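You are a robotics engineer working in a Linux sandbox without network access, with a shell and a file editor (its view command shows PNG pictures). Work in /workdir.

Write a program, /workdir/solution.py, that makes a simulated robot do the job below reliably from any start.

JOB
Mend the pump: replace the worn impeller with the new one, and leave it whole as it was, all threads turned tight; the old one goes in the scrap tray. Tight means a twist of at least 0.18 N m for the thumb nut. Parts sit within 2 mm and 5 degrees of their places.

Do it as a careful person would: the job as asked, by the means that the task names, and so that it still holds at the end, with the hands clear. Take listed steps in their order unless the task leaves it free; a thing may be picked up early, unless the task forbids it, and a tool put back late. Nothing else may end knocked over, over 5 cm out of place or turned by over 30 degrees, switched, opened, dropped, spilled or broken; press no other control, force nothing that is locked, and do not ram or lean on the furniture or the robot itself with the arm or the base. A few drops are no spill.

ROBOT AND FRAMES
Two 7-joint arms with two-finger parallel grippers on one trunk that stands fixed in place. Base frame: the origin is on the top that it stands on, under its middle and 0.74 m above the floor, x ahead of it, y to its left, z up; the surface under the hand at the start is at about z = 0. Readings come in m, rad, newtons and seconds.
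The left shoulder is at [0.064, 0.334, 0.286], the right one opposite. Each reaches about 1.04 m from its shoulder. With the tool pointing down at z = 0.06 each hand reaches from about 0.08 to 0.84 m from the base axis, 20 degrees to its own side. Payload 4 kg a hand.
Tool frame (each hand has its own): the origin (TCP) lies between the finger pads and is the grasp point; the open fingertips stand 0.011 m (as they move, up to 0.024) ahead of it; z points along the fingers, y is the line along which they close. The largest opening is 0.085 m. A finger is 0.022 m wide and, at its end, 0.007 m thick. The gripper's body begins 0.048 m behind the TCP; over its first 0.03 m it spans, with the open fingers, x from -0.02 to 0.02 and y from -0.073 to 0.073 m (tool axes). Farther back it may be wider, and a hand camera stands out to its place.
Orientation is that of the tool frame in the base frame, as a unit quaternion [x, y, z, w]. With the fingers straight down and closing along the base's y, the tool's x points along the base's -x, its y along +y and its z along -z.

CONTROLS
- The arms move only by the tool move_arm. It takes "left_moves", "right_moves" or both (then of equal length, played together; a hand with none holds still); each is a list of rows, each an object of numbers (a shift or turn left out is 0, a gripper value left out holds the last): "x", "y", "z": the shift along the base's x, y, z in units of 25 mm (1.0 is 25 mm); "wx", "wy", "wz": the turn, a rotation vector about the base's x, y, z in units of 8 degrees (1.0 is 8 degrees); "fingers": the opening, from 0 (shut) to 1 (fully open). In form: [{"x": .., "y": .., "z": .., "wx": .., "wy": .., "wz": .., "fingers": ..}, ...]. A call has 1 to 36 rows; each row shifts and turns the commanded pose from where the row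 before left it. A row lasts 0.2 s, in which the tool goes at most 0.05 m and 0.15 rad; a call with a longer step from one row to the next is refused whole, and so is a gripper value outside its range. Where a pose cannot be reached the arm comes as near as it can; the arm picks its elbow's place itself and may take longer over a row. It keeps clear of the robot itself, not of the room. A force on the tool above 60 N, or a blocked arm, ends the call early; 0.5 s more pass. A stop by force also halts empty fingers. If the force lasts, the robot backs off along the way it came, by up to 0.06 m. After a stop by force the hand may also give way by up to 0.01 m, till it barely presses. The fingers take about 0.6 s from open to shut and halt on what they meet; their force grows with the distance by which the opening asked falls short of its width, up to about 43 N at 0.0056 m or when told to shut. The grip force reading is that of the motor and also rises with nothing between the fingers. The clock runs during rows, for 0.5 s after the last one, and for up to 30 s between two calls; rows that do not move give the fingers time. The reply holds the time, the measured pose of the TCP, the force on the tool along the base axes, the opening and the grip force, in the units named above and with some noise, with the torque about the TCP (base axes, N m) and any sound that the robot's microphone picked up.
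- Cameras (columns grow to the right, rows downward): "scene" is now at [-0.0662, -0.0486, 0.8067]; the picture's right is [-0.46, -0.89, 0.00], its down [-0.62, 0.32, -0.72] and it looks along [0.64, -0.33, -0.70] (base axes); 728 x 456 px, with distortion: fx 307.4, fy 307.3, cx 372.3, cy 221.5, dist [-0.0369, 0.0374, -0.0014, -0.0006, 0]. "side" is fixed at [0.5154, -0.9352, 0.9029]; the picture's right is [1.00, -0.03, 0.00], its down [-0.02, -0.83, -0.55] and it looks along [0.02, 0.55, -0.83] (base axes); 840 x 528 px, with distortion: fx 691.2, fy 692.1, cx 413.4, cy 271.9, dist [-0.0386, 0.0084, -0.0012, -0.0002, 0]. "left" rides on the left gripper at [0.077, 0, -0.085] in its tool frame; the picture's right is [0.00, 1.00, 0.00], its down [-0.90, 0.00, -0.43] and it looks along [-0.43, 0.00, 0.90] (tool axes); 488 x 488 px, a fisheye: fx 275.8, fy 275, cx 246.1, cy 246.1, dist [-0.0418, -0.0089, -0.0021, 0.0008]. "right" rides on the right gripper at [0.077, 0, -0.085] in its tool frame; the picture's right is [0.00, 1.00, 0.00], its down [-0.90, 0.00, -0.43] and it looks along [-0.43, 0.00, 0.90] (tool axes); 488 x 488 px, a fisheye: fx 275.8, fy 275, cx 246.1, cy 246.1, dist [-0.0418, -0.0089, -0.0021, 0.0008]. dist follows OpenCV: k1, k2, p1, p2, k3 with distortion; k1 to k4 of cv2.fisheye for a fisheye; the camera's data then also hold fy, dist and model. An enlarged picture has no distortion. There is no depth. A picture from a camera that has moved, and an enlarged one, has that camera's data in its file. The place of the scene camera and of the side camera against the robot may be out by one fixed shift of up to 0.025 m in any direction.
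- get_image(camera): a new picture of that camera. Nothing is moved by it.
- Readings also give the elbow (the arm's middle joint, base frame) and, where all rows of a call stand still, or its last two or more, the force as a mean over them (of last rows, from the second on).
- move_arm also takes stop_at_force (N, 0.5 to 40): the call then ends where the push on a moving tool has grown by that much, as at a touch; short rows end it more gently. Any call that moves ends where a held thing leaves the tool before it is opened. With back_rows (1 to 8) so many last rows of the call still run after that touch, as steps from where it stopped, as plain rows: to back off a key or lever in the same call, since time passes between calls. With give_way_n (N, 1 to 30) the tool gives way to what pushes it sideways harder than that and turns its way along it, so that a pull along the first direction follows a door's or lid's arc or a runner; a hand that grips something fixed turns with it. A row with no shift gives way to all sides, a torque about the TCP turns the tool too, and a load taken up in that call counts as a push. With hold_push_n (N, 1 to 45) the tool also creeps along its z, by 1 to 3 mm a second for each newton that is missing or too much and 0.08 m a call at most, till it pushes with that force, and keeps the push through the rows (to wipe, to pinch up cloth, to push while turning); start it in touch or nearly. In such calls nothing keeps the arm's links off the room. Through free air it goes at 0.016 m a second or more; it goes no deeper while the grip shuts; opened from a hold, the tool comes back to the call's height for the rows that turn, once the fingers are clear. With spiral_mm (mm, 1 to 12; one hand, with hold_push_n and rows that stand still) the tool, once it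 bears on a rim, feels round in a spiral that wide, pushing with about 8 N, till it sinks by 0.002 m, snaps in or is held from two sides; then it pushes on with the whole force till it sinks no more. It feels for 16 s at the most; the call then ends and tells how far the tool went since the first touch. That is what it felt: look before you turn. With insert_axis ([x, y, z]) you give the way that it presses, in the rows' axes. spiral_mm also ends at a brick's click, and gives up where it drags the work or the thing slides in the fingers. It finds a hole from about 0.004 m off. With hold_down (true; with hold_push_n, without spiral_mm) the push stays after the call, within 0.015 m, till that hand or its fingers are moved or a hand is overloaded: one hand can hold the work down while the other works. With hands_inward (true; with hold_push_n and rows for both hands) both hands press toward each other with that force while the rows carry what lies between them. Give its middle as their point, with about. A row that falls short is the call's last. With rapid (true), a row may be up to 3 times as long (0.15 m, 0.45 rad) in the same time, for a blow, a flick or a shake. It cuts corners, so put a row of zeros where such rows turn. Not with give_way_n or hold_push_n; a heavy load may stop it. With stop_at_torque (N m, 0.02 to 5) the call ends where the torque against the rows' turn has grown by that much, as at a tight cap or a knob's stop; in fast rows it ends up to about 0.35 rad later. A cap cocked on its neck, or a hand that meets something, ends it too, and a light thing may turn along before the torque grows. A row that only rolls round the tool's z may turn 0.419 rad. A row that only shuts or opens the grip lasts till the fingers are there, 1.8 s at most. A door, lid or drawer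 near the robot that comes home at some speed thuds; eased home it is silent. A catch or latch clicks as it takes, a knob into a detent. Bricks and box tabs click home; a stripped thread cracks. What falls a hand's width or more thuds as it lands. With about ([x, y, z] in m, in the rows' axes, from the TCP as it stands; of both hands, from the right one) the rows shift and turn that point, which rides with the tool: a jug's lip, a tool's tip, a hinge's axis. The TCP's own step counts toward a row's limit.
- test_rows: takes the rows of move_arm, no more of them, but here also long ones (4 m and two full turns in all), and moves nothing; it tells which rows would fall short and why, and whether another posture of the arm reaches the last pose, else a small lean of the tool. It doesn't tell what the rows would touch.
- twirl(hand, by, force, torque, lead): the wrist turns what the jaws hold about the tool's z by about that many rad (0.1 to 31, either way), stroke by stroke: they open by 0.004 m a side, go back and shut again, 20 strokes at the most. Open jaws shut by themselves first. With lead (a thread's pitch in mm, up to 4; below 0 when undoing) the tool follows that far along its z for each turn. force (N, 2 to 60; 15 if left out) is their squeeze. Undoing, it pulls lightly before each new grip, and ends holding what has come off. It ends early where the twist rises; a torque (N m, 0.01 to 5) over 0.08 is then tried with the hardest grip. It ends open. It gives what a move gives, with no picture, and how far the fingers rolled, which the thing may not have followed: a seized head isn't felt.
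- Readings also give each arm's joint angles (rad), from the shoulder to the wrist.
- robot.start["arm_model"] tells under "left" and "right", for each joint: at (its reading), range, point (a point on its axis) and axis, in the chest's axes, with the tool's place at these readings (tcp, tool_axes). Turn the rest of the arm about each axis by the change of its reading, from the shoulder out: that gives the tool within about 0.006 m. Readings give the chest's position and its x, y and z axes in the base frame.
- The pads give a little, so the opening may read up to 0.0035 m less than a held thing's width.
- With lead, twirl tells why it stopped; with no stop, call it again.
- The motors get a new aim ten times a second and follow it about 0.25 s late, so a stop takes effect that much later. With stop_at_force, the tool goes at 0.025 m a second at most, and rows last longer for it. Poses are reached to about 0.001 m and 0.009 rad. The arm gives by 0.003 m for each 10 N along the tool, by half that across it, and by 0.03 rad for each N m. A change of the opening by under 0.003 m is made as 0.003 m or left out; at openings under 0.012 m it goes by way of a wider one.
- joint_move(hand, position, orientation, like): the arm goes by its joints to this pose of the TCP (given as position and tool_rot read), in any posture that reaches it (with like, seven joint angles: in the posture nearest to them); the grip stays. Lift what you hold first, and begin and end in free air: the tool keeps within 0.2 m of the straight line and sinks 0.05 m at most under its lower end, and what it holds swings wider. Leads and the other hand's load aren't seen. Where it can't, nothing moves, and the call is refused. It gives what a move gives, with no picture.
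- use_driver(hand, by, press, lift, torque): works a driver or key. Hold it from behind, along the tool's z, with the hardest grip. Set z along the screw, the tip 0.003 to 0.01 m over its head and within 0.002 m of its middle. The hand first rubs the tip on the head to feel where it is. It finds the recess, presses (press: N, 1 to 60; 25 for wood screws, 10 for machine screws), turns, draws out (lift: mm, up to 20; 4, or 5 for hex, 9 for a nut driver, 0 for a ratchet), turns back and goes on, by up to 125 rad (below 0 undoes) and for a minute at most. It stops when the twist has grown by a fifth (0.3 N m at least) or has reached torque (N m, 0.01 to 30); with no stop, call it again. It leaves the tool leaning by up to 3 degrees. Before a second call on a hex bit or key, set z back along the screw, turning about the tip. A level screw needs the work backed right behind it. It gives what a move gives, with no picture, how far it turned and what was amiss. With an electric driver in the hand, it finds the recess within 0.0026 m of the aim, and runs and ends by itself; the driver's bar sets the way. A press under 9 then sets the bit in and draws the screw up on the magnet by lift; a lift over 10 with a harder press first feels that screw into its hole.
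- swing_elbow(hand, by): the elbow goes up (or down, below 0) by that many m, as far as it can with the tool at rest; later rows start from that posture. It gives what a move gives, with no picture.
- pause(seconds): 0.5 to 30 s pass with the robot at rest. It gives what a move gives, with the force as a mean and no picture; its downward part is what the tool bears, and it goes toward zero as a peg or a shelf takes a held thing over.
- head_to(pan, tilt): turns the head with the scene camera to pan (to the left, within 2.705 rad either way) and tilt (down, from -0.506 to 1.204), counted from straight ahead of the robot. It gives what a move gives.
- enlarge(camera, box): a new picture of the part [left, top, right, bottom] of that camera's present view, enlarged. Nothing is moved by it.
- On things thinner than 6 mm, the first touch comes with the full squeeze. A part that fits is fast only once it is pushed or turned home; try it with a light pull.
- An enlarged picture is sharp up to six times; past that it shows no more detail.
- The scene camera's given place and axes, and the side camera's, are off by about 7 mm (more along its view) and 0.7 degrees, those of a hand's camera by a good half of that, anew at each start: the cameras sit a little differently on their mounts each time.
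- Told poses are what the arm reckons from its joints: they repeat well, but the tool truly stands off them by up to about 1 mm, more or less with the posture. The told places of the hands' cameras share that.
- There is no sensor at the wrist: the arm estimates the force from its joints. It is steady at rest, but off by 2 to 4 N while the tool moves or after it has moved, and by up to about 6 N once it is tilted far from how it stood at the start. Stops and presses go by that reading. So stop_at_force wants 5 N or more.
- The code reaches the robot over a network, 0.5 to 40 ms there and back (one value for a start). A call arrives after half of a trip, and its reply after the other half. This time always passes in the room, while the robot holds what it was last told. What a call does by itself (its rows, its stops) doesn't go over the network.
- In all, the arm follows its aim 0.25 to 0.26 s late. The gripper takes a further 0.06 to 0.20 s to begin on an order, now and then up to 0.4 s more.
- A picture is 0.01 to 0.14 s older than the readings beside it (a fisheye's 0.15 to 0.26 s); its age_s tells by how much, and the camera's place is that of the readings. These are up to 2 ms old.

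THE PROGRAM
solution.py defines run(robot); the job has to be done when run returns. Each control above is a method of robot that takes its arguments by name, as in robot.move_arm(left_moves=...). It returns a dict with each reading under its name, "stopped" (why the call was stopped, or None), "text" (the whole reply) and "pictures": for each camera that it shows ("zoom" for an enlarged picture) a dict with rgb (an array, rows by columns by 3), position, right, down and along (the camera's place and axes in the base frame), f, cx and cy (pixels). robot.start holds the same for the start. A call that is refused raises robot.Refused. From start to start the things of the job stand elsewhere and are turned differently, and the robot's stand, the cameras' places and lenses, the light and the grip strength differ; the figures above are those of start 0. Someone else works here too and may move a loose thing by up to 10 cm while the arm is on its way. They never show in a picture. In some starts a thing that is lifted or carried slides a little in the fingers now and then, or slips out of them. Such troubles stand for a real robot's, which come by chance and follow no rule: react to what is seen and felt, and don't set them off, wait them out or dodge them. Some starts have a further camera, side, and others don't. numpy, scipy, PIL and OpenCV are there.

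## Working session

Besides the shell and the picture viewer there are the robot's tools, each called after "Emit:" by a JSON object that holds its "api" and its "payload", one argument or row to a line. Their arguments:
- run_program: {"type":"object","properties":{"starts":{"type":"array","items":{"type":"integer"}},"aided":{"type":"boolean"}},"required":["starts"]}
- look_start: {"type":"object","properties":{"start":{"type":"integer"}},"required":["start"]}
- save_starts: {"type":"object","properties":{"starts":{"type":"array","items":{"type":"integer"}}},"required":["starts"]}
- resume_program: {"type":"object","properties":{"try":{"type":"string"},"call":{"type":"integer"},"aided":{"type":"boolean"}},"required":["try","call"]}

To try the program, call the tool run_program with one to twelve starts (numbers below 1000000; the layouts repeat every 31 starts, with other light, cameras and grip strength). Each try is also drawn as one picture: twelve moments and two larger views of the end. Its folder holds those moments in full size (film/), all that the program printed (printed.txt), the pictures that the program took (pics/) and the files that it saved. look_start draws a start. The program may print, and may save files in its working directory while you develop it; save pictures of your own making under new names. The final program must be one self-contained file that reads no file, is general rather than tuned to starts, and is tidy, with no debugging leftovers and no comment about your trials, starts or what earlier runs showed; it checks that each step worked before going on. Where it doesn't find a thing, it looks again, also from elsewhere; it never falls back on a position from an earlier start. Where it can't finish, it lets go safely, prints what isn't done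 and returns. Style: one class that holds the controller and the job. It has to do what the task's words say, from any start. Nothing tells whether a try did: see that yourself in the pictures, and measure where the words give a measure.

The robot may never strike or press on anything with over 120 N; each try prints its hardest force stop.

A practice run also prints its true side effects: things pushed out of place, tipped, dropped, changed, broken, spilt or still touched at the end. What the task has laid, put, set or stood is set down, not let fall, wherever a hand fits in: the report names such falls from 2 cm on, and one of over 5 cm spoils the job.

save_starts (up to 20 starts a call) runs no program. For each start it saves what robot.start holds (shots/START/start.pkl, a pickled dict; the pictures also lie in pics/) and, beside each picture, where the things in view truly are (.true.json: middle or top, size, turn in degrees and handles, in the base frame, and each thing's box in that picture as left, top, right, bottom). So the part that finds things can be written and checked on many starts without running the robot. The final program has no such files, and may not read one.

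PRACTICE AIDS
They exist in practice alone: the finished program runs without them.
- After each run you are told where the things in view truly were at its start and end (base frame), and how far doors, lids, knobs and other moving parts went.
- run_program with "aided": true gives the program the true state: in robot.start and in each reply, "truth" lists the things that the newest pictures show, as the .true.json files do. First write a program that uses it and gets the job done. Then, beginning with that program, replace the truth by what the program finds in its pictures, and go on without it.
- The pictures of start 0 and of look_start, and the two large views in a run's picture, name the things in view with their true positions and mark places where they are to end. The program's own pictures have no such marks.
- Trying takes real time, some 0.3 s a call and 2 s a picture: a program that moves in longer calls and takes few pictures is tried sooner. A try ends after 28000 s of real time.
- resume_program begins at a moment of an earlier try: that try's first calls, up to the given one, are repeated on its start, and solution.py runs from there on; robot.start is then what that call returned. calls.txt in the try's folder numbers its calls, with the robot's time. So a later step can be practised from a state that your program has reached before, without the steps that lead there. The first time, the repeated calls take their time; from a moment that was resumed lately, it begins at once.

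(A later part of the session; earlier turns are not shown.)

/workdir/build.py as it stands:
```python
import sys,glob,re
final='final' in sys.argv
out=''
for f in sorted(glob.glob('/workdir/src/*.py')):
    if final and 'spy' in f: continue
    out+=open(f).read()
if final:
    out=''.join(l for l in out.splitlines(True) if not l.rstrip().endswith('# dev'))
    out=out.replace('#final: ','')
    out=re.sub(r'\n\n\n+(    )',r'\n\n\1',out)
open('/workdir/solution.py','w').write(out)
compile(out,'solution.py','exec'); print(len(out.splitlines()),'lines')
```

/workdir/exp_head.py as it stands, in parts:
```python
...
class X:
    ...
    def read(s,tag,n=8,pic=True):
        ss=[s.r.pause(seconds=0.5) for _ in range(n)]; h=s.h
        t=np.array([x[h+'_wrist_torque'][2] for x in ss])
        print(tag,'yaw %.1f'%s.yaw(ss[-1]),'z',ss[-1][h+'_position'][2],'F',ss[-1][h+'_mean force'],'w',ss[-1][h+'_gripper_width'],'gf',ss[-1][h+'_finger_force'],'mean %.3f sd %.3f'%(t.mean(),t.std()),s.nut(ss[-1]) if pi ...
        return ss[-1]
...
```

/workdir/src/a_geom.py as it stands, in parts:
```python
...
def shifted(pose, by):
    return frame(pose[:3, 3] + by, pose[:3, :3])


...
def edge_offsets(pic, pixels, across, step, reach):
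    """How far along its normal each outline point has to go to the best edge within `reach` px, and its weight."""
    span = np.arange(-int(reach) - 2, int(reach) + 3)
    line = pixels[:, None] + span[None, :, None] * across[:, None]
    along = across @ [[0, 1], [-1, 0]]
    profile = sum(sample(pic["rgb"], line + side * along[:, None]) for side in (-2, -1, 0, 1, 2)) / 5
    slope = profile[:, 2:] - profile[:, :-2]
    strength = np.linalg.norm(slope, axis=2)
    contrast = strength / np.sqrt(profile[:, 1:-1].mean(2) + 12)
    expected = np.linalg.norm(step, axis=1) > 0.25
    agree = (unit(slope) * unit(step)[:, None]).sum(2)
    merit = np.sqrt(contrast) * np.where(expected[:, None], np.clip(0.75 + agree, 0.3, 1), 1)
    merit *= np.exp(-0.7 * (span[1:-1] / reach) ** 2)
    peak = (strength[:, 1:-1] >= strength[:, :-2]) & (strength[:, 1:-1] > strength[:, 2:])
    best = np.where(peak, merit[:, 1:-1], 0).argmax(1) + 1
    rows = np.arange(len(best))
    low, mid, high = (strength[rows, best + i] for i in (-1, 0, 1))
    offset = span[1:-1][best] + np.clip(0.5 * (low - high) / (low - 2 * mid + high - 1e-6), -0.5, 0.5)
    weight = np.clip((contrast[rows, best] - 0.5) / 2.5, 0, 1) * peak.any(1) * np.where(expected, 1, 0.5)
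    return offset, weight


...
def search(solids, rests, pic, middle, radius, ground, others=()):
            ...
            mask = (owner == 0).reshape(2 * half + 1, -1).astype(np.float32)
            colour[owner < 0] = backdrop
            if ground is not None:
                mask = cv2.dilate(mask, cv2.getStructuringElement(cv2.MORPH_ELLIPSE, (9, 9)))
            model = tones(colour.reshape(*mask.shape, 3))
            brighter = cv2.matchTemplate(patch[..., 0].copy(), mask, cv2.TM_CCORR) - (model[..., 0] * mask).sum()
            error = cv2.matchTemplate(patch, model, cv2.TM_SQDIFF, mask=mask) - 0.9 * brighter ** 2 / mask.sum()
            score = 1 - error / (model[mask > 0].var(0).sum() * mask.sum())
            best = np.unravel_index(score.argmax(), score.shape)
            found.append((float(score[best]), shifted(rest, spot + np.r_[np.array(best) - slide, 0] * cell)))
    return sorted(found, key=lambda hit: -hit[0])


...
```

```bash
cd /workdir; sed -n 1,480p src/d_job.py
```

```text
class PumpRepair:
    """Replaces the pump's impeller with one hand, going by that hand's camera and by touch.

    A step that cannot be done raises RuntimeError; a thing that has left the fingers raises InterruptedError.
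    """

    FOUND, SURE = 0.45, 0.72  # how well a model has to fit a picture to count, and to need no second guess

    def __init__(self, robot):
        self.robot, self.state = robot, robot.start
        self.hand = self.aim = self.yaw = None
        self.shoulder = self.wrist = self.span = self.winding = None
        self.lens = self.camera = self.ground = None
        self.mount, self.light = np.eye(4), np.ones(3)
        self.cells = self.free = self.foreign = None
        self.place = {}
        self.held = self.in_hand = self.hold_width = None

    # ------------------------------------------------------------ the arm

    def choose_hand(self, hand):
        self.hand = hand
        self.robot.hand = hand  # dev
        self.aim = self.tool()
        model = self.robot.start["arm_model"][hand]
        joints = np.array(model["point"])
        self.shoulder = joints[1] + self.state["chest position"]
        self.span = norm(joints[3] - joints[1]) + norm(joints[5] - joints[3])
        self.wrist = -UP * norm(joints[5] - model["tcp"])
        self.winding = -np.sign(np.dot(model["tool_axes"][2], model["axis"][6]))
        self.lens = picture(self.robot.start["pictures"][hand])
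        self.camera = inverse(self.tool(self.robot.start)) @ self.lens["told"]

    def reading(self, name):
        return np.array(self.state[f"{self.hand}_{name}"])

    def opening(self):
        return float(self.reading("gripper_width"))

    def tool(self, state=None):
        place, turned = ((state or self.state)[f"{self.hand}_{name}"] for name in ("position", "tool_rot"))
        return frame(place, Rotation.from_quat(turned).as_matrix())

    def log(self, *what):  # dev
        t = self.tool()  # dev
        heard = [x for x in self.state["text"].split("\n") if x.startswith("heard")]  # dev
        print(f"{self.state['t']:6.1f} #{self.robot.count}", *[np.round(np.array(w, float), 2).tolist() if isinstance(w, (np.ndarray, float, np.floating)) else w for w in what], "|", (t[:3, 3] / MM).round(1), "yaw %.0f" % np.degrees(heading(t)), "F", self.reading("ft_force"), "w", round(self.opening() / MM, 1), "j7", self.reading("joint angles")[6], "el", self.reading("elbow").round(2), *heard, (self.state["stopped"] or "")[:75], file=self.robot.out, flush=True)  # dev
        if what[0].isupper() and what[0] != "PUMP": self.robot.events.append(f"#{self.robot.count} " + " ".join(str(w) for w in what[:2] if isinstance(w, str)))  # dev

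    def show(self, pose):  # dev
        p = inverse(self.place["pump"]) @ pose  # dev
        return f"[{(p[:3, 3] / MM).round(1)} tilt {np.degrees(tilt_of(p)):.1f} yaw {np.degrees(yaw_of(p)):.1f}]"  # dev

    def play(self, rows, **options):
        """Sends rows to the arm; returns why it was stopped, if it was."""
        self.state = self.robot.move_arm(**{f"{self.hand}_moves": rows}, **options)
        if self.state["stopped"] and not options or "heard" in self.state["text"]: self.log("   .")  # dev
        if self.state["stopped"]:
            self.aim = self.tool()
        self.check_hold()
        return self.state["stopped"]

    def check_hold(self):
        gone = "left the tool" in (self.state["stopped"] or "")
        if self.held and (gone or self.opening() < 0.6 * self.hold_width):
            name, self.held = self.held, None
            self.place[name] = self.tool() @ self.in_hand
            self.log("SLIP", name, self.show(self.place[name]))  # dev
            raise InterruptedError(name)

    def step(self, shift=(0, 0, 0), turning=(0, 0, 0), count=1, **options):
        """Shifts and turns the commanded pose in `count` equal rows."""
        shift, turning = np.array(shift, float) / count, np.array(turning, float) / count
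        while count:
            rows = min(count, 36)
            count -= rows
            self.aim = frame(self.aim[:3, 3] + shift * rows, turn(turning * rows) @ self.aim[:3, :3])
            if self.play([row_of(shift, turning)] * rows, **options):
                break
        return self.state["stopped"]

    def rise(self, by, pace=0.02):
        return self.step(UP * by, count=int(abs(by) / pace) + 1)

    def back_off(self, by):
        """Draws the tool back along its own axis."""
        return self.step(-self.aim[:3, 2] * by, count=int(by / 0.02) + 1)

    def roll(self, by, pace=0.4):
        """Rolls the tool about its own axis, anticlockwise as seen from above."""
        return self.step(turning=-self.aim[:3, 2] * by, count=int(abs(by) / pace) + 1)

    def fingers(self, width):
        self.play([{"fingers": float(np.clip(width / 0.085, 0, 1))}])

    def rest(self):
        self.state = self.robot.pause(seconds=0.5)
        self.check_hold()

    def twist(self, pose):
        """About how far the last joint is wound at a pose: 0 with the camera on the side away from the shoulder."""
        inward = self.shoulder - pose[:3, 3]
        return wrap(heading(pose) - np.arctan2(inward[1], inward[0]))

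    def roll_between(self, start, target):
        """The roll that leads from one pose to another, the way round that the last joint allows."""
        upright = swing(start[:3, 2], target[:3, 2]) @ start[:3, :3]
        by = -turn_of(upright.T @ target[:3, :3])[2]
        wound = self.winding * self.reading("joint angles")[6]
        allowed = self.twist(target) - wound - wrap(self.twist(start) - wound)
        return 0.0 if abs(by) < 0.6 else allowed + wrap(by - allowed)

    def go(self, target, pace=0.03, **options):
        """Goes straight to a pose; a large roll comes first."""
        by = self.roll_between(self.aim, target)
        if by:
            self.roll(by)
        shift, turning = between(self.aim, target)
        return self.step(shift, turning, int(max(norm(shift) / pace, norm(turning) / 0.13)) + 1, **options)

    def arrive(self, target):
        """Goes to a pose in free air and makes sure that the tool is there."""
        for _ in range(3):
            stopped = self.go(target, 0.02 if self.held else 0.035)
            shift, turning = between(self.tool(), target)
            if not stopped and norm(shift) < 3 * MM and norm(turning) < 0.03:
                return
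            self.log("SHORT", shift / MM, turning)  # dev
            self.raise_elbow()
            self.aim = self.tool()
        raise RuntimeError("the arm does not get where it has to go")

    def raise_elbow(self):
        self.state = self.robot.swing_elbow(hand=self.hand, by=0.3)
        self.log("ELBOW")  # dev
        self.check_hold()

    def elbow_is_low(self):
        axis = unit(apply(self.aim, self.wrist) - self.shoulder)
        out, top = (unit(way - axis * (way @ axis)) for way in (self.reading("elbow") - self.shoulder, UP))
        return out @ top < 0.65

    def in_reach(self, pose):
        return 0.35 * self.span < norm(apply(pose, self.wrist) - self.shoulder) < 0.955 * self.span

    def leaning(self, pose, about=None):
        """The pose, leant about a point (or its own place) by as little as brings it well within reach."""
        about = pose[:3, 3] if about is None else about
        axis = unit(np.cross(about - self.shoulder, UP))
        poses = [frame(about, turn(axis * angle)) @ shifted(pose, -about)
                 for angle in np.radians(sorted(range(-30, 46, 3), key=abs))]
        return next(filter(self.in_reach, poses), pose)

    def way_over(self, target):
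        """The poses that lead up and across, above everything on the table, to the spot over a target."""
        shift, turning = between(self.aim, target)
        if norm(shift[:2]) < 0.012 and norm(turning) < 0.3:
            return []
        points = gripper_points(0.0)
        if self.held:
            points = np.vstack([points, apply(self.in_hand, corners(PARTS[self.held]["solids"]))])
        hang = max(-(spun(points, angle) @ pose[2, :3]).min()
                   for pose in (self.aim, target) for angle in range(0, 360, 45))
        top = max(apply(pose, corners(solids))[:, 2].max() for solids, pose in self.bodies(self.held))
        height = max(top + hang + 0.018, self.place["pump"][2, 3] + 0.175)
        return [self.leaning(shifted(pose, UP * max(0, height - pose[2, 3]))) for pose in (self.aim, target)]

    def travel(self, target):
        for pose in self.way_over(target):
            self.arrive(pose)
            if self.elbow_is_low():
                self.raise_elbow()
        self.arrive(target)

    def can_travel(self, target):
        """Whether the arm's joints allow the way to a pose."""
        rows, pose = [], self.aim
        for goal in (*self.way_over(target), target):
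            by = self.roll_between(pose, goal)
            rows += [row_of(np.zeros(3), -pose[:3, 2] * by / 3)] * 3
            rows.append(row_of(*between(pose @ level((0, 0, 0), -by), goal)))
            pose = goal
        text = self.robot.test_rows(**{f"{self.hand}_moves": rows})["text"]  # dev
        self.log("test", np.degrees([heading(target), np.arcsin(target[2, 0])]), text[:150])  # dev
        return "short" not in self.robot.test_rows(**{f"{self.hand}_moves": rows})["text"]

    # ------------------------------------------------------------ looking

    def look(self, point=None, span=None):
        """A picture of the hand's camera: all of its view, or enlarged to `span` either side of a point."""
        self.rest()
        if point is None:
            data = self.robot.get_image(camera=self.hand)["pictures"][self.hand]
        else:
            lens = dict(self.lens, pose=self.tool() @ self.camera @ self.mount)
            size = len(lens["rgb"]) - 1
            half = int(np.clip(span / pixel_size(lens, point), size / 12, size / 3))
            u, v = np.clip(project(lens, point)[0], half, size - half).astype(int).tolist()
            box = [u - half, v - half, u + half, v + half]
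            data = self.robot.enlarge(camera=self.hand, box=box)["pictures"]["zoom"]
        return picture(data, self.mount, [(gripper_solids(self.opening()), self.tool())], self.light)

    def look_at(self, name, pose):
        return self.look(middle_of(name, pose), 1.25 * PARTS[name]["radius"] + 0.012)

    def bodies(self, *but):
        """The solids and poses of the known things."""
        known = dict(self.place, **({self.held: self.tool() @ self.in_hand} if self.held else {}))
        return [(PARTS[name]["solids"], pose) for name, pose in known.items() if name not in but]

    def match(self, name, pose, pic, sigma, **options):
        """Fits a thing to a picture; returns how well it fits, from 0 to 1, and its pose."""
        solids, others = PARTS[name]["solids"], self.bodies(name)
        share, pose = best(fit(solids, pose @ level((0, 0, 0), spin), [pic], sigma, self.ground, others, **options)
                           for spin in PARTS[name]["spins"])
        return share * (1 + likeness(solids, pose, pic, self.ground, others)) / 2, pose

    def match_lying(self, name, pose, pic):
        rock = 0.004 if tilt_of(pose) < 0.1 else 0.1
        sink = MM / 2 if pose[2, 3] < 0.07 else 3 * MM
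        sigma = [8 * MM, 8 * MM, sink, rock, rock, 0.15]
        merit, pose = self.match(name, pose, pic, sigma, reach=7 * MM)
        return (merit, pose) if merit > self.SURE else self.match(name, pose, pic, sigma, reach=7 * MM)

    def floor_at(self, point):
        """The height and colour of what a thing lies on at this point: the table, the pump's board or the tray."""
        for name, half, height, colour in FLOORS:
            if name in self.place and (np.abs(apply(inverse(self.place[name]), point)[:2]) < half).all():
                return self.place[name][2, 3] + height, colour
        return self.place["pump"][2, 3], self.ground

    def hits(self, name, pic, near, radius, fallen=False):
        """Where a picture may show a thing, best first: upright on the table or, if fallen, anyhow and anywhere."""
        kind, found = PARTS[name], []
        areas = [(near, radius, self.place["pump"][2, 3], self.ground)]
        for floor, half, _, _ in FLOORS if fallen and name != "tray" else ():
            if floor in self.place and norm((self.place[floor][:3, 3] - near)[:2]) < radius + 1.5 * half[0]:
                middle = self.place[floor][:3, 3]
                areas.append((middle if radius else near, min(radius, half[0]), *self.floor_at(middle)))
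        for middle, reach, height, colour in areas:
            rests = [shifted(rest, UP * height) for rest in kind["upright"] + kind["tipped"] * fallen]
            found += [hit for hit in search(kind["solids"], rests, pic, middle, reach, colour, self.bodies(name))
                      if name == "tray" or self.floor_at(middle_of(name, hit[1]))[0] == height]
        return sorted(found, key=lambda hit: -hit[0])

    def sight(self, name, pose):
        """Measures a thing that should lie near this pose; tells whether it is there."""
        pic = self.look_at(name, pose)
        fits = [self.match_lying(name, pose, pic)]
        if fits[0][0] < self.SURE:
            guesses = self.hits(name, pic, middle_of(name, pose), 0, fallen=True)
            fits += [self.match_lying(name, guess, pic) for score, guess in guesses[:5] if score > 0.2]
        merit, pose = best(fits)
        if merit < self.SURE and name != "tray":
            propped = self.match(name, pose, pic, [8 * MM, 8 * MM, 15 * MM, 0.25, 0.25, 0.15], reach=7 * MM)
            merit, pose = propped if propped[0] > merit + 0.08 else (merit, pose)
            fits.append(propped)  # dev
        self.robot.note(name, pic, PARTS[name]["solids"], (pose, merit), self.ground, self.bodies(name))  # dev
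        self.log("sight", name, self.show(pose), merit, np.array([f[0] for f in fits]))  # dev
        if merit > self.FOUND:
            self.place[name] = pose
        return merit > self.FOUND

    def find(self, name, near):
        """Searches for a loose thing, about a point first and then all round the pump."""
        self.log("FIND", name)  # dev
        self.place.pop(name, None)
        pump = self.place["pump"]
        spots = [near, near] + [apply(pump, [x, y, 0]) for x, y in ((0, -0.05), (-0.2, -0.02), (0.15, -0.05))] * 2
        for index, spot in enumerate(spots):
            above = pointing_down(np.r_[spot[:2], pump[2, 3] + 0.27], self.yaw + self.winding * (index % 4) * 1.1)
            self.travel(self.leaning(above))
            if not self.held:
                self.fingers(0.085)
            pic = self.look()
            hits = self.hits(name, pic, spot, 0.22)
            if not hits or hits[0][0] < 0.55:
                hits = self.hits(name, pic, spot, 0.3, fallen=True)
            for score, pose in apart(hits, 0.03)[:3]:
                self.log("find", name, score, self.show(pose))  # dev
                if score > 0.15 and self.sight(name, pose):
                    return
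        raise RuntimeError(f"the {name} is not to be found")

    def sight_held(self):
        """Measures how the held thing sits between the fingers; tells whether it shows there."""
        name = self.held
        pic = self.look_at(name, self.tool() @ self.in_hand)
        tool, sigma = self.tool(), np.array([3 * MM, MM, 2 * MM, 0.01, 0.08, 0.08])
        merit, pose = self.match(name, tool @ self.in_hand, pic, sigma, axes=tool[:3, :3])
        if merit < 0.55:
            pads = UP * (finger_reach(self.hold_width) - 8 * MM)
            slid = [tool @ frame(pads + np.array([x, 0, z]) * MM, turn([0, angle, 0])) @ shifted(self.in_hand, -pads)
                    for x, z, angle in product((-5, 5), (-5, 5), (-0.4, 0, 0.4))]
            merit, pose = best([(merit, pose)] + [self.match(name, guess, pic, 2 * sigma, axes=tool[:3, :3],
                                                             reach=7 * MM) for guess in slid])
            self.log("SLID", name)  # dev
        self.robot.note(name, pic, PARTS[name]["solids"], (pose, merit), self.ground, self.bodies(name))  # dev
        before = self.in_hand  # dev
        if merit > self.FOUND:
            self.in_hand = inverse(tool) @ pose
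        self.log("held", name, before[:3, 3] / MM, "->", self.in_hand[:3, 3] / MM, np.degrees(self.in_hand[:2, 2]), merit)  # dev
        return merit > self.FOUND

    def sight_seat(self, name):
        """Measures a part's seat from where the hand is now, which takes out the arm's own small errors there."""
        pump = self.place["pump"]
        names = [other for other in ("pump", "housing") if other in self.place and self.seated(other)]
        solids = joined([(PARTS[other]["solids"], PARTS[other]["seat"]) for other in names])
        pic = self.look(self.seat(name)[:3, 3], 0.075)
        share, pose = fit(solids, pump, [pic], [MM, MM, 1e-5, 1e-5, 1e-5, 0.005], self.ground, self.bodies(*names),
                          reach=2 * MM)
        self.robot.note("pump", pic, solids, (pose, share), self.ground, self.bodies(*names))  # dev
        self.log("seat", self.show(pose @ PARTS[name]["seat"]), share)  # dev
        return (pose if share > self.FOUND else pump) @ PARTS[name]["seat"]

    def sight_seated(self, name, guess):
        """Measures a part that should be on its seat; tells whether it shows there."""
        pic = self.look_at(name, guess)
        merit, pose = self.match(name, guess, pic, [MM, MM, 3 * MM, 0.02, 0.02, 0.15])
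        self.robot.note(name, pic, PARTS[name]["solids"], (pose, merit), self.ground, self.bodies(name))  # dev
        self.log("seated", name, self.show(pose), merit)  # dev
        if merit > self.FOUND:
            self.place[name] = pose
        return merit > self.FOUND

    def seat(self, name):
        return self.place["pump"] @ PARTS[name]["seat"]

    def above_seat(self, name):
        return (self.place[name] - self.seat(name))[2, 3]

    def seated(self, name):
        """Whether a part is at its seat, or above it on its stud or shaft."""
        return norm((self.place[name] - self.seat(name))[:2, 3]) < 5 * MM and self.above_seat(name) > -0.01

    # ------------------------------------------------------------ getting to know the work place

    def spot_pump(self):
        """Finds the pump roughly in the hands' pictures and takes the hand that has it in view."""
        for attempt in range(4):
            found = []
            for hand in ("right", "left"):
                self.choose_hand(hand)
                if attempt:
                    self.arrive(pointing_down(self.aim[:3, 3] + UP * 0.03, heading(self.aim) + np.pi / 2))
                pic = self.look()
                hits = search(WHOLE, PARTS["pump"]["upright"], pic, self.aim[:3, 3], 0.3 + 0.1 * attempt, None)
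                for score, pose in apart(hits, 0.1)[:2]:
                    colours, shown = colours_at(pic, grid(pose[:3, 3], 0.005, 26), [(WHOLE, pose)])
                    ground = np.median(colours[shown], 0)
                    share, pose = fit(WHOLE, pose, [pic], [0.02, 0.02, 1e-5, 1e-5, 1e-5, 0.2], ground, reach=15 * MM)
                    found.append((score + share, hand, pose, pic, ground))
            merit, hand, pose, pic, ground = best(found)
            if merit > 0.6:
                self.choose_hand(hand)
                self.light = light_on(pic, WHOLE, pose)
                self.ground = ground / self.light
                self.place["pump"] = pose
                self.log("spot", np.array([f[0] for f in found]))  # dev
                return dict(pic, rgb=(pic["rgb"] / self.light).astype(np.float32))
        raise RuntimeError("the pump is not to be found")

    def stow_other_hand(self):
        """Draws the idle hand toward its shoulder, out of the working arm's way."""
        working = self.hand
        self.choose_hand("left" if working == "right" else "right")
        self.go(shifted(self.aim, 0.18 * unit((self.shoulder - self.aim[:3, 3]) * [1, 1, 0])))
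        self.choose_hand(working)

    def survey(self):
        """Measures the pump and the camera's mount from four sides, and maps the table."""
        wide, near = [self.spot_pump()], []
        self.stow_other_hand()
        pump = self.place["pump"]
        self.yaw = yaw_of(pump) + np.pi / 2 * self.winding
        self.arrive(frame(np.r_[pump[:2, 3], self.aim[2, 3]], self.aim[:3, :3]))
        for angle, aside in ((-40, 0.05), (40, -0.06), (120, 0.06), (195, -0.05)):
            view = pointing_down(apply(pump, [0, 0, 0.23]), self.yaw + self.winding * np.radians(angle))
            self.arrive(view @ frame([-0.015, aside, 0]))
            near.append(self.look(apply(pump, [0, 0, 0.08]), 0.1))
            wide.append(self.look())
            self.log("view")  # dev
        share, pump = fit(WHOLE, pump, near, [0.02, 0.02, 1e-4, 1e-5, 1e-5, 0.1], self.ground, reach=10 * MM,
                          mount=self.mount)
        self.log("PUMP", pump[:3, 3] / MM, np.degrees(yaw_of(pump)), share, self.mount[:3, 3] / MM, np.degrees(turn_of(self.mount[:3, :3])))  # dev
        if share < self.FOUND:
            raise RuntimeError("the pump does not look as it should from near by")
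        self.place["pump"], self.yaw = pump, yaw_of(pump) + np.pi / 2 * self.winding
        self.place.update({name: self.seat(name) for name in ("housing", "worn impeller", *NUTS)})
        for pic in wide:
            pic["pose"] = pic["told"] @ self.mount
        for name in ("tray", "new impeller"):
            score, pose = best(hit for pic in wide for hit in self.hits(name, pic, pump[:3, 3], 0.3))
            self.log("hit", name, score, self.show(pose))  # dev
            if score > 0.3:
                self.place[name] = pose
            else:
                self.find(name, pump[:3, 3])
        self.cells = grid(pump[:3, 3], CELL, 125)
        bare, shown = np.any([self.bare_table(pic) for pic in wide], 0)
        self.free, self.foreign = bare, shown & ~bare
        self.robot.map(self)  # dev

    def bare_table(self, pic):
        """The cells of the map where a picture shows the bare table, and all those that it shows."""
        colours, shown = colours_at(pic, self.cells, self.bodies())
        shown = gaps_to(~shown) > 2.5 * CELL
        off = tones(colours) - tones(self.ground)
        return shown & (np.linalg.norm(off[..., 1:], axis=2) < 0.13) & (np.abs(off[..., 0] + 0.1) < 0.4), shown

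    def room(self, *but):
        """For heights a centimetre apart, the distance of each cell from what stands higher than that.

        Unknown things are taken to rise steeply from their outline, as the leaning leaflet does.
        """
        heights = np.nan_to_num(heights_of(self.bodies(self.held, *but), self.cells) - self.cells[..., 2])
        heights = np.maximum(heights, np.minimum(2.2 * gaps_to(~self.foreign), 0.28))
        return np.array([np.minimum(gaps_to(heights > 0.01 * layer + MM), 1) for layer in range(30)])

    def cell_of(self, points):
        index = np.round((points - self.cells[0, 0])[..., :2] / CELL).astype(int)
        return tuple(np.moveaxis(np.clip(index, 0, len(self.cells) - 1), -1, 0))

    def clearance(self, room, pose, width):
        """How far the gripper stays from everything round it at this pose, just behind it and above it."""
        points = gripper_points(round(width + 0.014, 3))
        points = apply(pose, np.vstack([points, points - UP * 0.02, points - UP * 0.04]))
        layer = np.clip((points[:, 2] - self.cells[0, 0, 2] - 2 * MM) / 0.01, 0, len(room) - 1).astype(int)
        return room[(layer, *self.cell_of(points))].min()

    # ------------------------------------------------------------ picking up and setting down

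    def straight_grasp(self, name):
        """The tool's pose for taking an upright thing from above, turned to where the gripper has room; or None."""
        pose, kind, room = self.place[name], PARTS[name], self.room(name)
        own = yaw_of(pose) + np.pi / 2 * self.winding if name == "housing" else self.yaw
        grasps = [pointing_down(apply(pose, UP * kind["grip"]), own + self.winding * angle)
                  for angle in np.radians(sorted(range(-45, 315, 15), key=abs))]
        gaps = np.array([self.clearance(room, grasp, kind["width"]) for grasp in grasps])
        index = 0 if self.seated(name) else np.argmax(np.minimum(gaps, 0.02) - 2e-4 * np.arange(len(gaps)))
        self.log("grasp", name, index, gaps[index] / MM)  # dev
        roomy = gaps[index] > 5 * MM or self.seated(name)
        return grasps[index] if roomy and tilt_of(pose) < 0.2 and self.in_reach(grasps[index]) else None

    def leaning_grasp(self, name):
        """The tool's pose and opening for taking a thing that lies tipped or cramped."""
        room, points = self.room(name), apply(self.place[name], skin(PARTS[name]["solids"]))
        options = [(grasp, width) for grasp, width in leaning_grasps(name, self.place[name]) if self.in_reach(grasp)]
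        for margin in (0.012, 3 * MM):
            for grasp, width in options:
                way_in = [(gripper_solids(width + 3 * MM), grasp @ frame(-UP * back)) for back in (0, 0.01, 0.02, 0.035)]
                if (self.clearance(room, grasp, width) > margin and distance(points, way_in).min() > 0
                        and self.can_travel(grasp)):
                    self.log("LEANING", name, width, np.degrees(np.arcsin(grasp[2, 0])))  # dev
                    return grasp, width
        raise RuntimeError(f"the {name} lies where the fingers cannot get at it")

    def take(self, name, upright=True):
        """Looks where a thing is now, grips it and lifts it a little.

        If it is wanted upright and lies tipped or cramped, it is first stood up in the open.
        """
        for _ in range(12):
            before, grasp = self.place[name], self.straight_grasp(name)
            above = pointing_down(middle_of(name, before) + UP * (PARTS[name]["radius"] + 0.12), self.yaw)
            self.travel(self.leaning(above) if grasp is None else shifted(grasp, UP * 0.045))
            self.fingers(0.085 if grasp is None else PARTS[name]["width"] + 0.014)
            if not self.sight(name, before):
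                self.find(name, before[:3, 3])
                continue
            shift, seated = (self.place[name] - before)[:3, 3], self.seated(name)
            if norm(shift) > 0.01:
                continue
            if grasp is not None and tilt_of(self.place[name]) < 0.2:
                if self.grip(name, shifted(grasp, shift), PARTS[name]["width"]):
                    return self.draw_off() if seated else self.rise(0.02)
            elif self.grip(name, *self.leaning_grasp(name)):
```

```bash
cd /workdir; sed -n 481,1000p src/d_job.py
```

```text
                self.rise(0.02)
                if not upright:
                    return None
                self.park()
        raise RuntimeError(f"the {name} could not be picked up")

    def grip(self, name, grasp, width):
        """Comes in on a thing and shuts on it; backs off if it is not between the fingers."""
        nearest = apply(inverse(grasp) @ self.place[name], corners(PARTS[name]["solids"]))[:, 2].min()
        back = finger_reach(width) - nearest + 8 * MM
        self.travel(grasp @ frame(-UP * back))
        self.fingers(width + 0.012)
        for _ in range(2):
            self.go(grasp, 0.005, stop_at_force=7)
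            if norm(self.tool()[:3, 3] - grasp[:3, 3]) < 2.5 * MM:
                self.fingers(0)
                self.log("grip", name)  # dev
                if abs(self.opening() - width) < 3.5 * MM:
                    self.held, self.hold_width = name, width
                    self.in_hand = inverse(self.tool()) @ self.place.pop(name)
                    return True
                self.fingers(width + 0.012)
                break
        self.log("MISSED", name)  # dev
        self.back_off(back)
        return False

    def draw_off(self):
        """Draws the held thing straight up off its seat, pulling harder bit by bit while it sits tight."""
        start = self.tool()[2, 3]
        for _ in range(14):
            self.rise(2 * MM)
            self.log("pull")  # dev
            if self.tool()[2, 3] - start > 6 * MM:
                self.rise(0.05 if self.held == "housing" else 0.02, 0.005)
                return
        name = self.held
        self.rise(start - self.aim[2, 3])
        self.let_go()
        raise RuntimeError(f"the {name} does not come off")

    def let_go(self):
        name, self.held = self.held, None
        self.place[name] = self.tool() @ self.in_hand
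        self.fingers(self.hold_width + 0.011)

    def holding_at(self, place, yaw):
        """The tool's pose, at about this yaw, that has the held thing stand on a place as upright as can be."""
        axis, tool = self.in_hand[:3, 2], pointing_down((0, 0, 0), yaw)
        lean, rest = righting(axis)
        if rest > 0:
            tool = pointing_down((0, 0, 0), yaw, lean)
        else:
            tool = frame(axes=swing(tool[:3, :3] @ axis, UP) @ tool[:3, :3])
        lowest = apply(tool @ self.in_hand, corners(PARTS[self.held]["solids"]))[:, 2].min()
        return shifted(tool, place - np.r_[middle_of(self.held, tool @ self.in_hand)[:2], lowest])

    def touch_down(self, target, depth=5 * MM):
        """Lowers the held thing till it bears; returns how far above the target that is."""
        for _ in range(2):
            self.go(shifted(target, -UP * depth), 0.002, stop_at_force=5)
            shift = (self.tool() - target)[:3, 3]
            self.log("touch", shift / MM)  # dev
            if shift[2] < 2.5 * MM:
                break
        return shift[2]

    def parking_spot(self):
        """A bare spot near by and a yaw, with room for the held thing and the gripper, away from the table's edges."""
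        room, radius = self.room(), PARTS[self.held]["radius"]
        spare, inland = ((gaps - radius)[::3, ::3].ravel()
                         for gaps in (np.minimum(room[0], gaps_to(~self.free)), gaps_to(self.foreign)))
        spots = self.cells[::3, ::3].reshape(-1, 3)
        merit = (np.minimum(spare, 0.045) + 0.6 * np.minimum(inland, 0.1) - (spare < 0.005)
                 - 0.1 * np.linalg.norm((spots - self.aim[:3, 3])[:, :2], axis=1))
        for index, angle in product(np.argsort(-merit)[:400], np.radians([0, 45, 90, 135, 180, 225, -45, 270])):
            spot, yaw = spots[index], self.yaw + self.winding * angle
            pose = self.holding_at(spot, yaw)
            if (spare[index] > 0.005 and self.in_reach(pose) and self.in_reach(shifted(pose, UP * 0.15))
                    and self.clearance(room, pose, self.hold_width) > 0.02 and self.can_travel(pose)):
                return spot, yaw
        raise RuntimeError(f"there is no room to set the {self.held} down")

    def park(self):
        """Sets the held thing down on the table."""
        name = self.held
        for _ in range(5):
            spot, yaw = self.parking_spot()
            self.travel(shifted(self.holding_at(spot, yaw), UP * 0.09))
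            known = self.sight_held()
            bare, shown = self.bare_table(self.look())
            under = np.linalg.norm(self.cells - spot, axis=2) < PARTS[name]["radius"] + 0.01
            self.log("under", (under & shown).sum(), (under & shown & ~bare).sum())  # dev
            if (under & shown & ~bare).sum() > 12:
                self.free &= ~(under & shown & ~bare)
                continue
            target = self.holding_at(spot, yaw)
            self.arrive(shifted(target, UP * (0.02 if known else 0.06)))
            if self.touch_down(target, 0.01) < 0.012 or not known:
                self.let_go()
                self.back_off(0.045)
                if not self.sight(name, settled(name, self.place[name], spot[2])):
                    self.find(name, spot)
                return
            self.free &= ~under
            self.rise(0.03)
        raise RuntimeError(f"the {name} could not be set down")

    def recover(self, name):
        """Finds a thing that has slipped out of the fingers: straight below them, or else anywhere."""
        last, seat = self.place[name], self.seat(name)
        self.fingers(self.hold_width + 0.011)
        self.rise(0.03)
        floor = seat[2, 3] if self.seated(name) else self.floor_at(last[:3, 3])[0]
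        if not self.sight(name, settled(name, last, floor)):
            self.find(name, last[:3, 3])

    def bring_to_seat(self, drop, bears, yaw):
        """Threads the held thing on from `drop` above its seat, till it bears at about `bears` above it.

        yaw gives the tool's yaw for the seat's pose. Returns that pose as it was measured.
        """
        name = self.held
        for attempt in range(9):
            self.travel(shifted(self.holding_at(self.seat(name)[:3, 3], yaw(self.seat(name))), UP * (drop + 0.012)))
            seat = self.sight_seat(name)
            if not self.sight_held() or self.in_hand[2, 2] > -0.97:
                self.log("REGRIP", name)  # dev
                self.park()
                self.take(name)
                continue
            aside = spun(np.array([0.8 * MM, 0, 0]), 144 * attempt) * (attempt > 1)
            target = self.holding_at(seat[:3, 3] + aside + UP * bears, yaw(seat))
            self.arrive(shifted(target, UP * (drop - bears + 0.004)))
            self.log("before", (self.tool() - target)[:3, 3] / MM)  # dev
            if self.touch_down(target) < 3 * MM:
                return seat
            self.log("NOT ON", name)  # dev
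            self.rise(0.012)
        raise RuntimeError(f"the {name} does not go onto its seat")

    # ------------------------------------------------------------ turning the nuts

    def stroke_start(self, seat, way, height):
        """The tool's pose on a nut that stands this far above its seat, for half turns `way` round."""
        middle = apply(seat, UP * (PARTS[NUTS[0]]["grip"] + max(height - 1.5 * MM, 0)))
        return pointing_down(middle, self.yaw + (self.winding - way) * np.pi / 2)

    def reach_for_nut(self, name, way):
        """Puts the open fingers just over a nut on its stud; returns its seat as measured from there."""
        self.travel(shifted(self.stroke_start(self.seat(name), way, 0), UP * 0.04))
        self.fingers(0.036)
        return self.sight_seat(name)

    def sight_nut(self, name, seat):
        """Measures a nut on its stud; returns how far it stands above its seat and how its lobes are turned."""
        for _ in range(3):
            if self.sight_seated(name, seat):
                return (self.place[name] - seat)[2, 3], yaw_of(self.place[name])
            self.roll(LOBE * self.winding)
        raise InterruptedError(name)

    def comes_off(self):
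        """Pulls lightly at what the fingers hold and tells whether it follows."""
        before = self.tool()[2, 3]
        self.rise(4 * MM)
        self.log("pull", (self.tool()[2, 3] - before) / MM)  # dev
        if self.tool()[2, 3] - before > 2 * MM:
            return True
        self.rise(-4 * MM)
        return False

    def undo_nut(self, name):
        """Turns a nut off its stud, half a turn at a time, and lifts it off."""
        seat, height = self.reach_for_nut(name, 1), max(self.above_seat(name), 0)
        if not any(self.grip(name, self.stroke_start(seat, 1, height), PARTS[name]["width"]) for _ in range(3)):
            raise RuntimeError(f"the {name} could not be gripped")
        for _ in range(30):
            self.rise(PITCH / 2)
            self.roll(np.pi)
            height = min(height + PITCH / 2, THREAD)
            self.in_hand = inverse(self.aim) @ shifted(seat, UP * height)
            if height > 0.8 * THREAD and self.comes_off():
                self.rise(0.02, 0.005)
                return
            self.let_go()
            self.go(self.stroke_start(seat, 1, height))
            self.fingers(0)
            self.held = name
        self.let_go()
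        raise RuntimeError(f"the {name} does not come off")

    def run_down(self, name, seat, height):
        """Turns a nut down from this height with a light grip, which rides over the lobes once it is snug."""
        for left in np.arange(height, -PITCH / 2 - 1e-6, -PITCH / 2)[:13]:
            self.go(self.stroke_start(seat, -1, left))
            self.fingers(0.022)
            self.log("light", left / MM)  # dev
            if self.opening() < 0.0232:
                self.log("GONE", name)  # dev
                raise InterruptedError(name)
            self.rise(-PITCH)
            self.roll(-np.pi)
            self.fingers(0.036)

    # ------------------------------------------------------------ the steps of the job

    def remove_nut(self, name):
        if self.seated(name):
            self.undo_nut(name)
            self.park()

    def remove_housing(self, name):
        if norm((self.place[name] - self.seat(name))[:2, 3]) < 0.13:
            self.take(name, upright=False)
            self.park()

    def scrap(self, name):
        """Pulls the worn impeller off and sets it down in the tray."""
        for _ in range(6):
            if not self.held:
                self.take(name, upright=False)
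            tray = self.place["tray"]
            nearest = np.clip(apply(inverse(tray), self.shoulder), [-0.022, -0.008, 0.004], [0.022, 0.008, 0.004])
            spot, room = apply(tray, nearest), self.room("tray")
            poses = [self.leaning(self.holding_at(spot, self.yaw + self.winding * angle), spot)
                     for angle in np.radians([0, 30, -30, 60, 90, 120, 150, 180])]
            target = max(poses, key=lambda pose: min(self.clearance(room, pose, self.hold_width), 0.02))
            self.travel(self.leaning(shifted(target, UP * 0.07)))
            if not self.sight("tray", tray):
                self.find("tray", tray[:3, 3])
                continue
            before = self.in_hand
            if not self.sight_held():
                self.park()
            elif (norm(apply(self.place["tray"], nearest) - spot) < 6 * MM
                  and norm(between(before, self.in_hand)[0]) < 5 * MM):
                self.arrive(shifted(target, UP * 0.03))
                if self.touch_down(target, 0.01) > 0.014:
                    self.rise(0.05)
                    continue
                self.let_go()
                self.back_off(0.06)
                if not self.sight(name, settled(name, self.place[name], spot[2])):
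                    self.find(name, spot)
                if self.floor_at(middle_of(name, self.place[name]))[1] is RED:
                    return
        raise RuntimeError(f"the {name} could not be laid in the tray")

    def fit_impeller(self, name):
        """Sets the new impeller on the shaft and presses it till it snaps home."""
        for _ in range(3):
            self.take(name)
            seat = self.bring_to_seat(0.014, MM, lambda seat: self.yaw)
            base, snapped = self.reading("ft_force")[2], False
            while not snapped and self.reading("ft_force")[2] - base < 48 and (self.tool() - self.aim)[2, 3] < 0.035:
                self.rise(-2 * MM)
                self.log("press")  # dev
                snapped = "snap" in self.state["text"]
            self.rise((self.tool() - self.aim)[2, 3] - 2 * MM)
            self.let_go()
            self.rise(0.045)
            if not self.sight_seated(name, level(seat[:3, 3], yaw_of(self.place[name]))):
                raise InterruptedError(name)
            if self.above_seat(name) < (1.5 * MM if snapped else 0.3 * MM):
                return
            self.log("NOT HOME", name)  # dev
        raise RuntimeError(f"the {name} does not snap onto the shaft")

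    def fit_housing(self, name):
        """Slides the housing down its two studs, with the outlet where it was."""
        for _ in range(3):
            self.take(name)
            seat = self.bring_to_seat(0.048, 0, lambda seat: yaw_of(seat) - yaw_of(frame(axes=DOWN) @ self.in_hand))
            self.rise(-5 * MM)
            self.rise(4 * MM)
            self.let_go()
            self.rise(0.045)
            if not self.sight(name, seat):
                self.find(name, seat[:3, 3])
            shift, turning = between(self.place[name], self.seat(name))
            if norm(shift[:2]) < 2.5 * MM and abs(shift[2]) < 2.5 * MM and norm(turning) < 0.06:
                self.place[name] = self.seat(name)
                return
            self.log("NOT HOME", name)  # dev
        raise RuntimeError(f"the {name} does not sit right")

    def fit_nut(self, name):
        """Starts a nut on its stud and runs it down till it is snug."""
        for _ in range(3):
            if self.seated(name):
                seat = self.reach_for_nut(name, -1)
            else:
                self.take(name)
                seat = self.bring_to_seat(0.014, THREAD, lambda seat: heading(self.stroke_start(seat, -1, 0)))
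                self.let_go()
            height = THREAD
            for _ in range(2):
                self.run_down(name, seat, height)
                height = self.sight_nut(name, seat)[0]
                if height < 1.5 * MM:
                    self.rise(0.04)
                    return
                self.log("HIGH", name)  # dev
            self.rise(0.04)
            self.remove_nut(name)
        raise RuntimeError(f"the {name} does not run down its thread")

    def tighten(self, name):
        """Turns a nut on with the hardest grip till it stays behind the fingers, which takes some 0.4 N m."""
        if not self.seated(name):
            self.fit_nut(name)
        seat = self.reach_for_nut(name, -1)
        for _ in range(12):
            self.go(self.stroke_start(seat, -1, 0), 0.005)
            lobes = self.sight_nut(name, seat)[1]
            self.roll(-((heading(self.aim) - lobes) % LOBE))
            self.fingers(0)
            self.roll(-0.75 * LOBE, 0.05)
            self.fingers(0.036)
            followed = (lobes - self.sight_nut(name, seat)[1] + LOBE / 8) % LOBE - LOBE / 8
            self.log("followed", np.degrees(followed))  # dev
            if followed < LOBE / 2:
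                self.rise(0.04)
                return
            if followed > 0.66 * LOBE:
                self.run_down(name, seat, -PITCH / 4)
        raise RuntimeError(f"the {name} does not get tight")

    # ------------------------------------------------------------ the job

    def persist(self, step, name):
        """Does a step, fetching the part again whenever it slips out of the fingers."""
        for _ in range(5):
            try:
                return step(name)
            except InterruptedError:
                self.recover(name)
        raise RuntimeError(f"the {name} keeps slipping out of the fingers")

    def withdraw(self):
        """Sets down what is still held and takes the hand clear."""
        with suppress(RuntimeError, InterruptedError, self.robot.Refused):
            if self.held:
                self.park()
        with suppress(InterruptedError, self.robot.Refused):
            if self.held:
                self.touch_down(self.aim, self.aim[2, 3] - self.place["pump"][2, 3])
                self.let_go()
        with suppress(self.robot.Refused):
            self.rise(0.1)

    def work(self):
        steps = [*(("take off", self.remove_nut, nut) for nut in NUTS),
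                 ("take off", self.remove_housing, "housing"),
                 ("scrap", self.scrap, "worn impeller"),
                 ("fit", self.fit_impeller, "new impeller"),
                 ("put back", self.fit_housing, "housing"),
                 *(("screw on", self.fit_nut, nut) for nut in NUTS),
                 *(("tighten", self.tighten, nut) for nut in NUTS)]
        try:
            del steps[:self.robot.restore(self)]  # dev
            if not self.place:  # dev
                self.survey()  # dev
            #final: self.survey()
            while steps:
                self.robot.keep(self, 10 - len(steps))  # dev
                self.persist(*steps[0][1:])
                del steps[0]
        except (RuntimeError, self.robot.Refused) as trouble:
            print(f"Stopped: {trouble}. Not done: " + ", ".join(f"{verb} the {name}" for verb, _, name in steps))
            print(traceback.format_exc(), file=self.robot.out, flush=True)  # dev
        self.withdraw()


def run(robot):
    robot = Spy(robot)  # dev
    PumpRepair(robot).work()
    robot.save()  # dev
```

```bash
cd /workdir; python3 - <<'E'
p='src/a_geom.py'; s=open(p).read()
s=s.replace("""    best = np.where(peak, merit[:, 1:-1], 0).argmax(1) + 1
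    rows = np.arange(len(best))
    low, mid, high = (strength[rows, best + i] for i in (-1, 0, 1))
    offset = span[1:-1][best] + np.clip""","""    edge = np.where(peak, merit[:, 1:-1], 0).argmax(1) + 1
    rows = np.arange(len(edge))
    low, mid, high = (strength[rows, edge + i] for i in (-1, 0, 1))
    offset = span[1:-1][edge] + np.clip""").replace("contrast[rows, best]","contrast[rows, edge]")
s=s.replace("""            best = np.unravel_index(score.argmax(), score.shape)
            found.append((float(score[best]), shifted(rest, spot + np.r_[np.array(best) - slide, 0] * cell)))""","""            top = np.unravel_index(score.argmax(), score.shape)
            found.append((float(score[top]), shifted(rest, spot + np.r_[np.array(top) - slide, 0] * cell)))""")
open(p,'w').write(s)
E
python3 build.py; ls; ls runs | tail -5; nproc
```

```text
1542 lines
a_geom_dimfit.py
base.py
build.py
cam.py
dev.py
dimfit.py
dims.json
exp_head.py
lst.py
mm.py
models_dev.py
mont.py
pics
resume.txt
runs
shots
solution.py
src
src_v1
start0
t1.py
t2.py
t3.py
t4.py
t5.py
t6.py
t7.py
t8.py
v
023_start7
023_start8
023_start9
024_start10
025_start0
2
```

Emit:
{"api": "run_program", "payload": {
  "starts": [10,13,7,2],
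  "aided": true
}}

```text
start 10: the program ran to its end; ended at 881 s after 633 calls; force stops 0; side effects: none; picture: runs/026_start10/film.png
truly, at the start (base frame, m): pump gasket middle [0.558, -0.489, 0.074], turned -45.0 degrees; pump housing middle [0.569, -0.477, 0.107], turned -45.0 degrees; new impeller middle [0.316, -0.423, 0.013], turned -43.0 degrees; thumb nut middle [0.513, -0.462, 0.116], turned -45.0 degrees; thumb nut middle [0.584, -0.533, 0.116], turned -45.0 degrees; scrap tray top [0.651, -0.652, 0.004], turned -70.0 degrees; scrap tray middle [0.651, -0.652, 0.013], turned -70.0 degrees
truly, at the end (base frame, m): pump gasket middle [0.558, -0.488, 0.074], turned -45.0 degrees; pump housing middle [0.569, -0.477, 0.107], turned -45.0 degrees; new impeller middle [0.558, -0.489, 0.093], turned -43.0 degrees; thumb nut middle [0.513, -0.462, 0.116], turned -63.0 degrees; thumb nut middle [0.584, -0.533, 0.116], turned -63.0 degrees; worn impeller middle [0.64, -0.637, 0.017], turned -46.0 degrees; scrap tray top [0.652, -0.652, 0.004], turned -70.0 degrees; scrap tray middle [0.652, -0.652, 0.013], turned -70.0 degrees; pump leaflet middle [0.713, -0.247, 0.133], turned -44.0 degrees
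#32 ELBOW; #35 ELBOW; #121 ELBOW; #124 ELBOW; #224 ELBOW; #288 ELBOW; #372 SLIP first nut; #376 FIND first nut; #378 ELBOW; #381 ELBOW; #402 ELBOW; #493 ELBOW; #507 ELBOW; #600 ELBOW

start 13: the program ran to its end; ended at 875 s after 636 calls; force stops 0; side effects: none; picture: runs/026_start13/film.png
truly, at the start (base frame, m): pump gasket middle [0.593, -0.453, 0.074], turned -45.0 degrees; pump housing middle [0.605, -0.442, 0.107], turned -45.0 degrees; new impeller middle [0.441, -0.42, 0.013], turned 101.0 degrees; thumb nut middle [0.549, -0.427, 0.116], turned -45.0 degrees; thumb nut middle [0.619, -0.498, 0.116], turned -45.0 degrees; scrap tray top [0.765, -0.586, 0.004], turned -70.0 degrees
truly, at the end (base frame, m): pump gasket middle [0.593, -0.453, 0.074], turned -45.0 degrees; pump housing middle [0.605, -0.442, 0.107], turned -45.0 degrees; new impeller middle [0.593, -0.453, 0.093], turned 100.0 degrees; thumb nut middle [0.549, -0.427, 0.116], turned 109.0 degrees; thumb nut middle [0.619, -0.498, 0.116], turned 105.0 degrees; worn impeller middle [0.749, -0.567, 0.017], turned -46.0 degrees; scrap tray top [0.765, -0.586, 0.004], turned -70.0 degrees; scrap tray middle [0.765, -0.586, 0.013], turned -70.0 degrees; pump leaflet middle [0.72, -0.23, 0.133], turned -42.0 degrees
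#32 ELBOW; #35 ELBOW; #129 ELBOW; #132 ELBOW; #240 ELBOW; #243 ELBOW; #396 ELBOW; #487 ELBOW; #591 ELBOW; #611 ELBOW

start 7: the program ran to its end; ended at 940 s after 644 calls; force stops 0; side effects: none; picture: runs/026_start7/film.png
truly, at the start (base frame, m): pump gasket middle [0.558, -0.418, 0.074], turned -45.0 degrees; pump housing middle [0.569, -0.406, 0.107], turned -45.0 degrees; new impeller middle [0.459, -0.293, 0.013], turned 173.0 degrees; thumb nut middle [0.513, -0.392, 0.116], turned -45.0 degrees; thumb nut middle [0.584, -0.462, 0.116], turned -45.0 degrees; scrap tray top [0.65, -0.611, 0.004], turned -67.0 degrees; pump leaflet middle [0.667, -0.204, 0.133], turned -44.0 degrees
truly, at the end (base frame, m): pump gasket middle [0.558, -0.418, 0.074], turned -45.0 degrees; pump housing middle [0.569, -0.407, 0.107], turned -45.0 degrees; new impeller middle [0.558, -0.418, 0.093], turned 173.0 degrees; thumb nut middle [0.513, -0.392, 0.116], turned -150.0 degrees; thumb nut middle [0.584, -0.462, 0.116], turned 104.0 degrees; worn impeller middle [0.635, -0.594, 0.017], turned -46.0 degrees; scrap tray top [0.65, -0.611, 0.004], turned -67.0 degrees; scrap tray middle [0.65, -0.611, 0.013], turned -67.0 degrees; pump leaflet middle [0.667, -0.204, 0.133], turned -44.0 degrees
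#32 ELBOW; #128 ELBOW; #239 ELBOW; #394 SLIP first nut; #414 ELBOW; #518 ELBOW; #611 ELBOW

start 2: the program ran to its end; ended at 1150 s after 734 calls; force stops 1, the hardest at 67 N; side effects: pump worn on the floor; pump worn was dropped, not set down; picture: runs/026_start2/film.png
truly, at the start (base frame, m): pump gasket middle [0.524, 0.523, 0.074], turned 45.0 degrees; pump housing middle [0.512, 0.534, 0.107], turned 45.0 degrees; new impeller middle [0.412, 0.385, 0.013], turned -32.0 degrees; thumb nut middle [0.498, 0.478, 0.116], turned 45.0 degrees; thumb nut middle [0.568, 0.549, 0.116], turned 45.0 degrees; scrap tray top [0.652, 0.659, 0.004], turned 37.0 degrees; pump leaflet middle [0.288, 0.644, 0.133], turned 49.0 degrees; scrap tray middle [0.652, 0.659, 0.013], turned 37.0 degrees
truly, at the end (base frame, m): pump gasket middle [0.524, 0.523, 0.074], turned 45.0 degrees; pump housing middle [0.42, 0.285, 0.032], turned 45.0 degrees; new impeller middle [0.412, 0.385, 0.013], turned -32.0 degrees; thumb nut middle [0.492, 0.359, 0.007], turned -149.0 degrees; thumb nut middle [0.683, 0.515, 0.007], turned -130.0 degrees; worn impeller middle [1.883, -0.236, -0.727], turned -27.0 degrees; scrap tray top [0.652, 0.659, 0.004], turned 37.0 degrees; pump leaflet middle [0.273, 0.665, 0.133], turned 52.0 degrees; scrap tray middle [0.652, 0.659, 0.013], turned 37.0 degrees
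Stopped: the arm does not get where it has to go. Not done: scrap the worn impeller, fit the new impeller, put back the housing, screw on the first nut, screw on the second nut, tighten the first nut, tighten the second nut
#32 ELBOW; #127 ELBOW; #144 ELBOW; #238 ELBOW; #302 FIND tray; #331 FIND tray; #360 FIND tray; #386 SLIP worn impeller; #390 FIND worn impeller; #402 FIND worn impeller; #457 ELBOW; #500 FIND worn impeller; #556 FIND worn impeller; #608 SHORT; #609 ELBOW; #651 FIND worn impeller; #723 SHORT; #724 ELBOW; #725 SHORT; #726 ELBOW; #728 SHORT; #729 ELBOW; #730 SHORT; #731 ELBOW; #732 SHORT; #733 ELBOW
```

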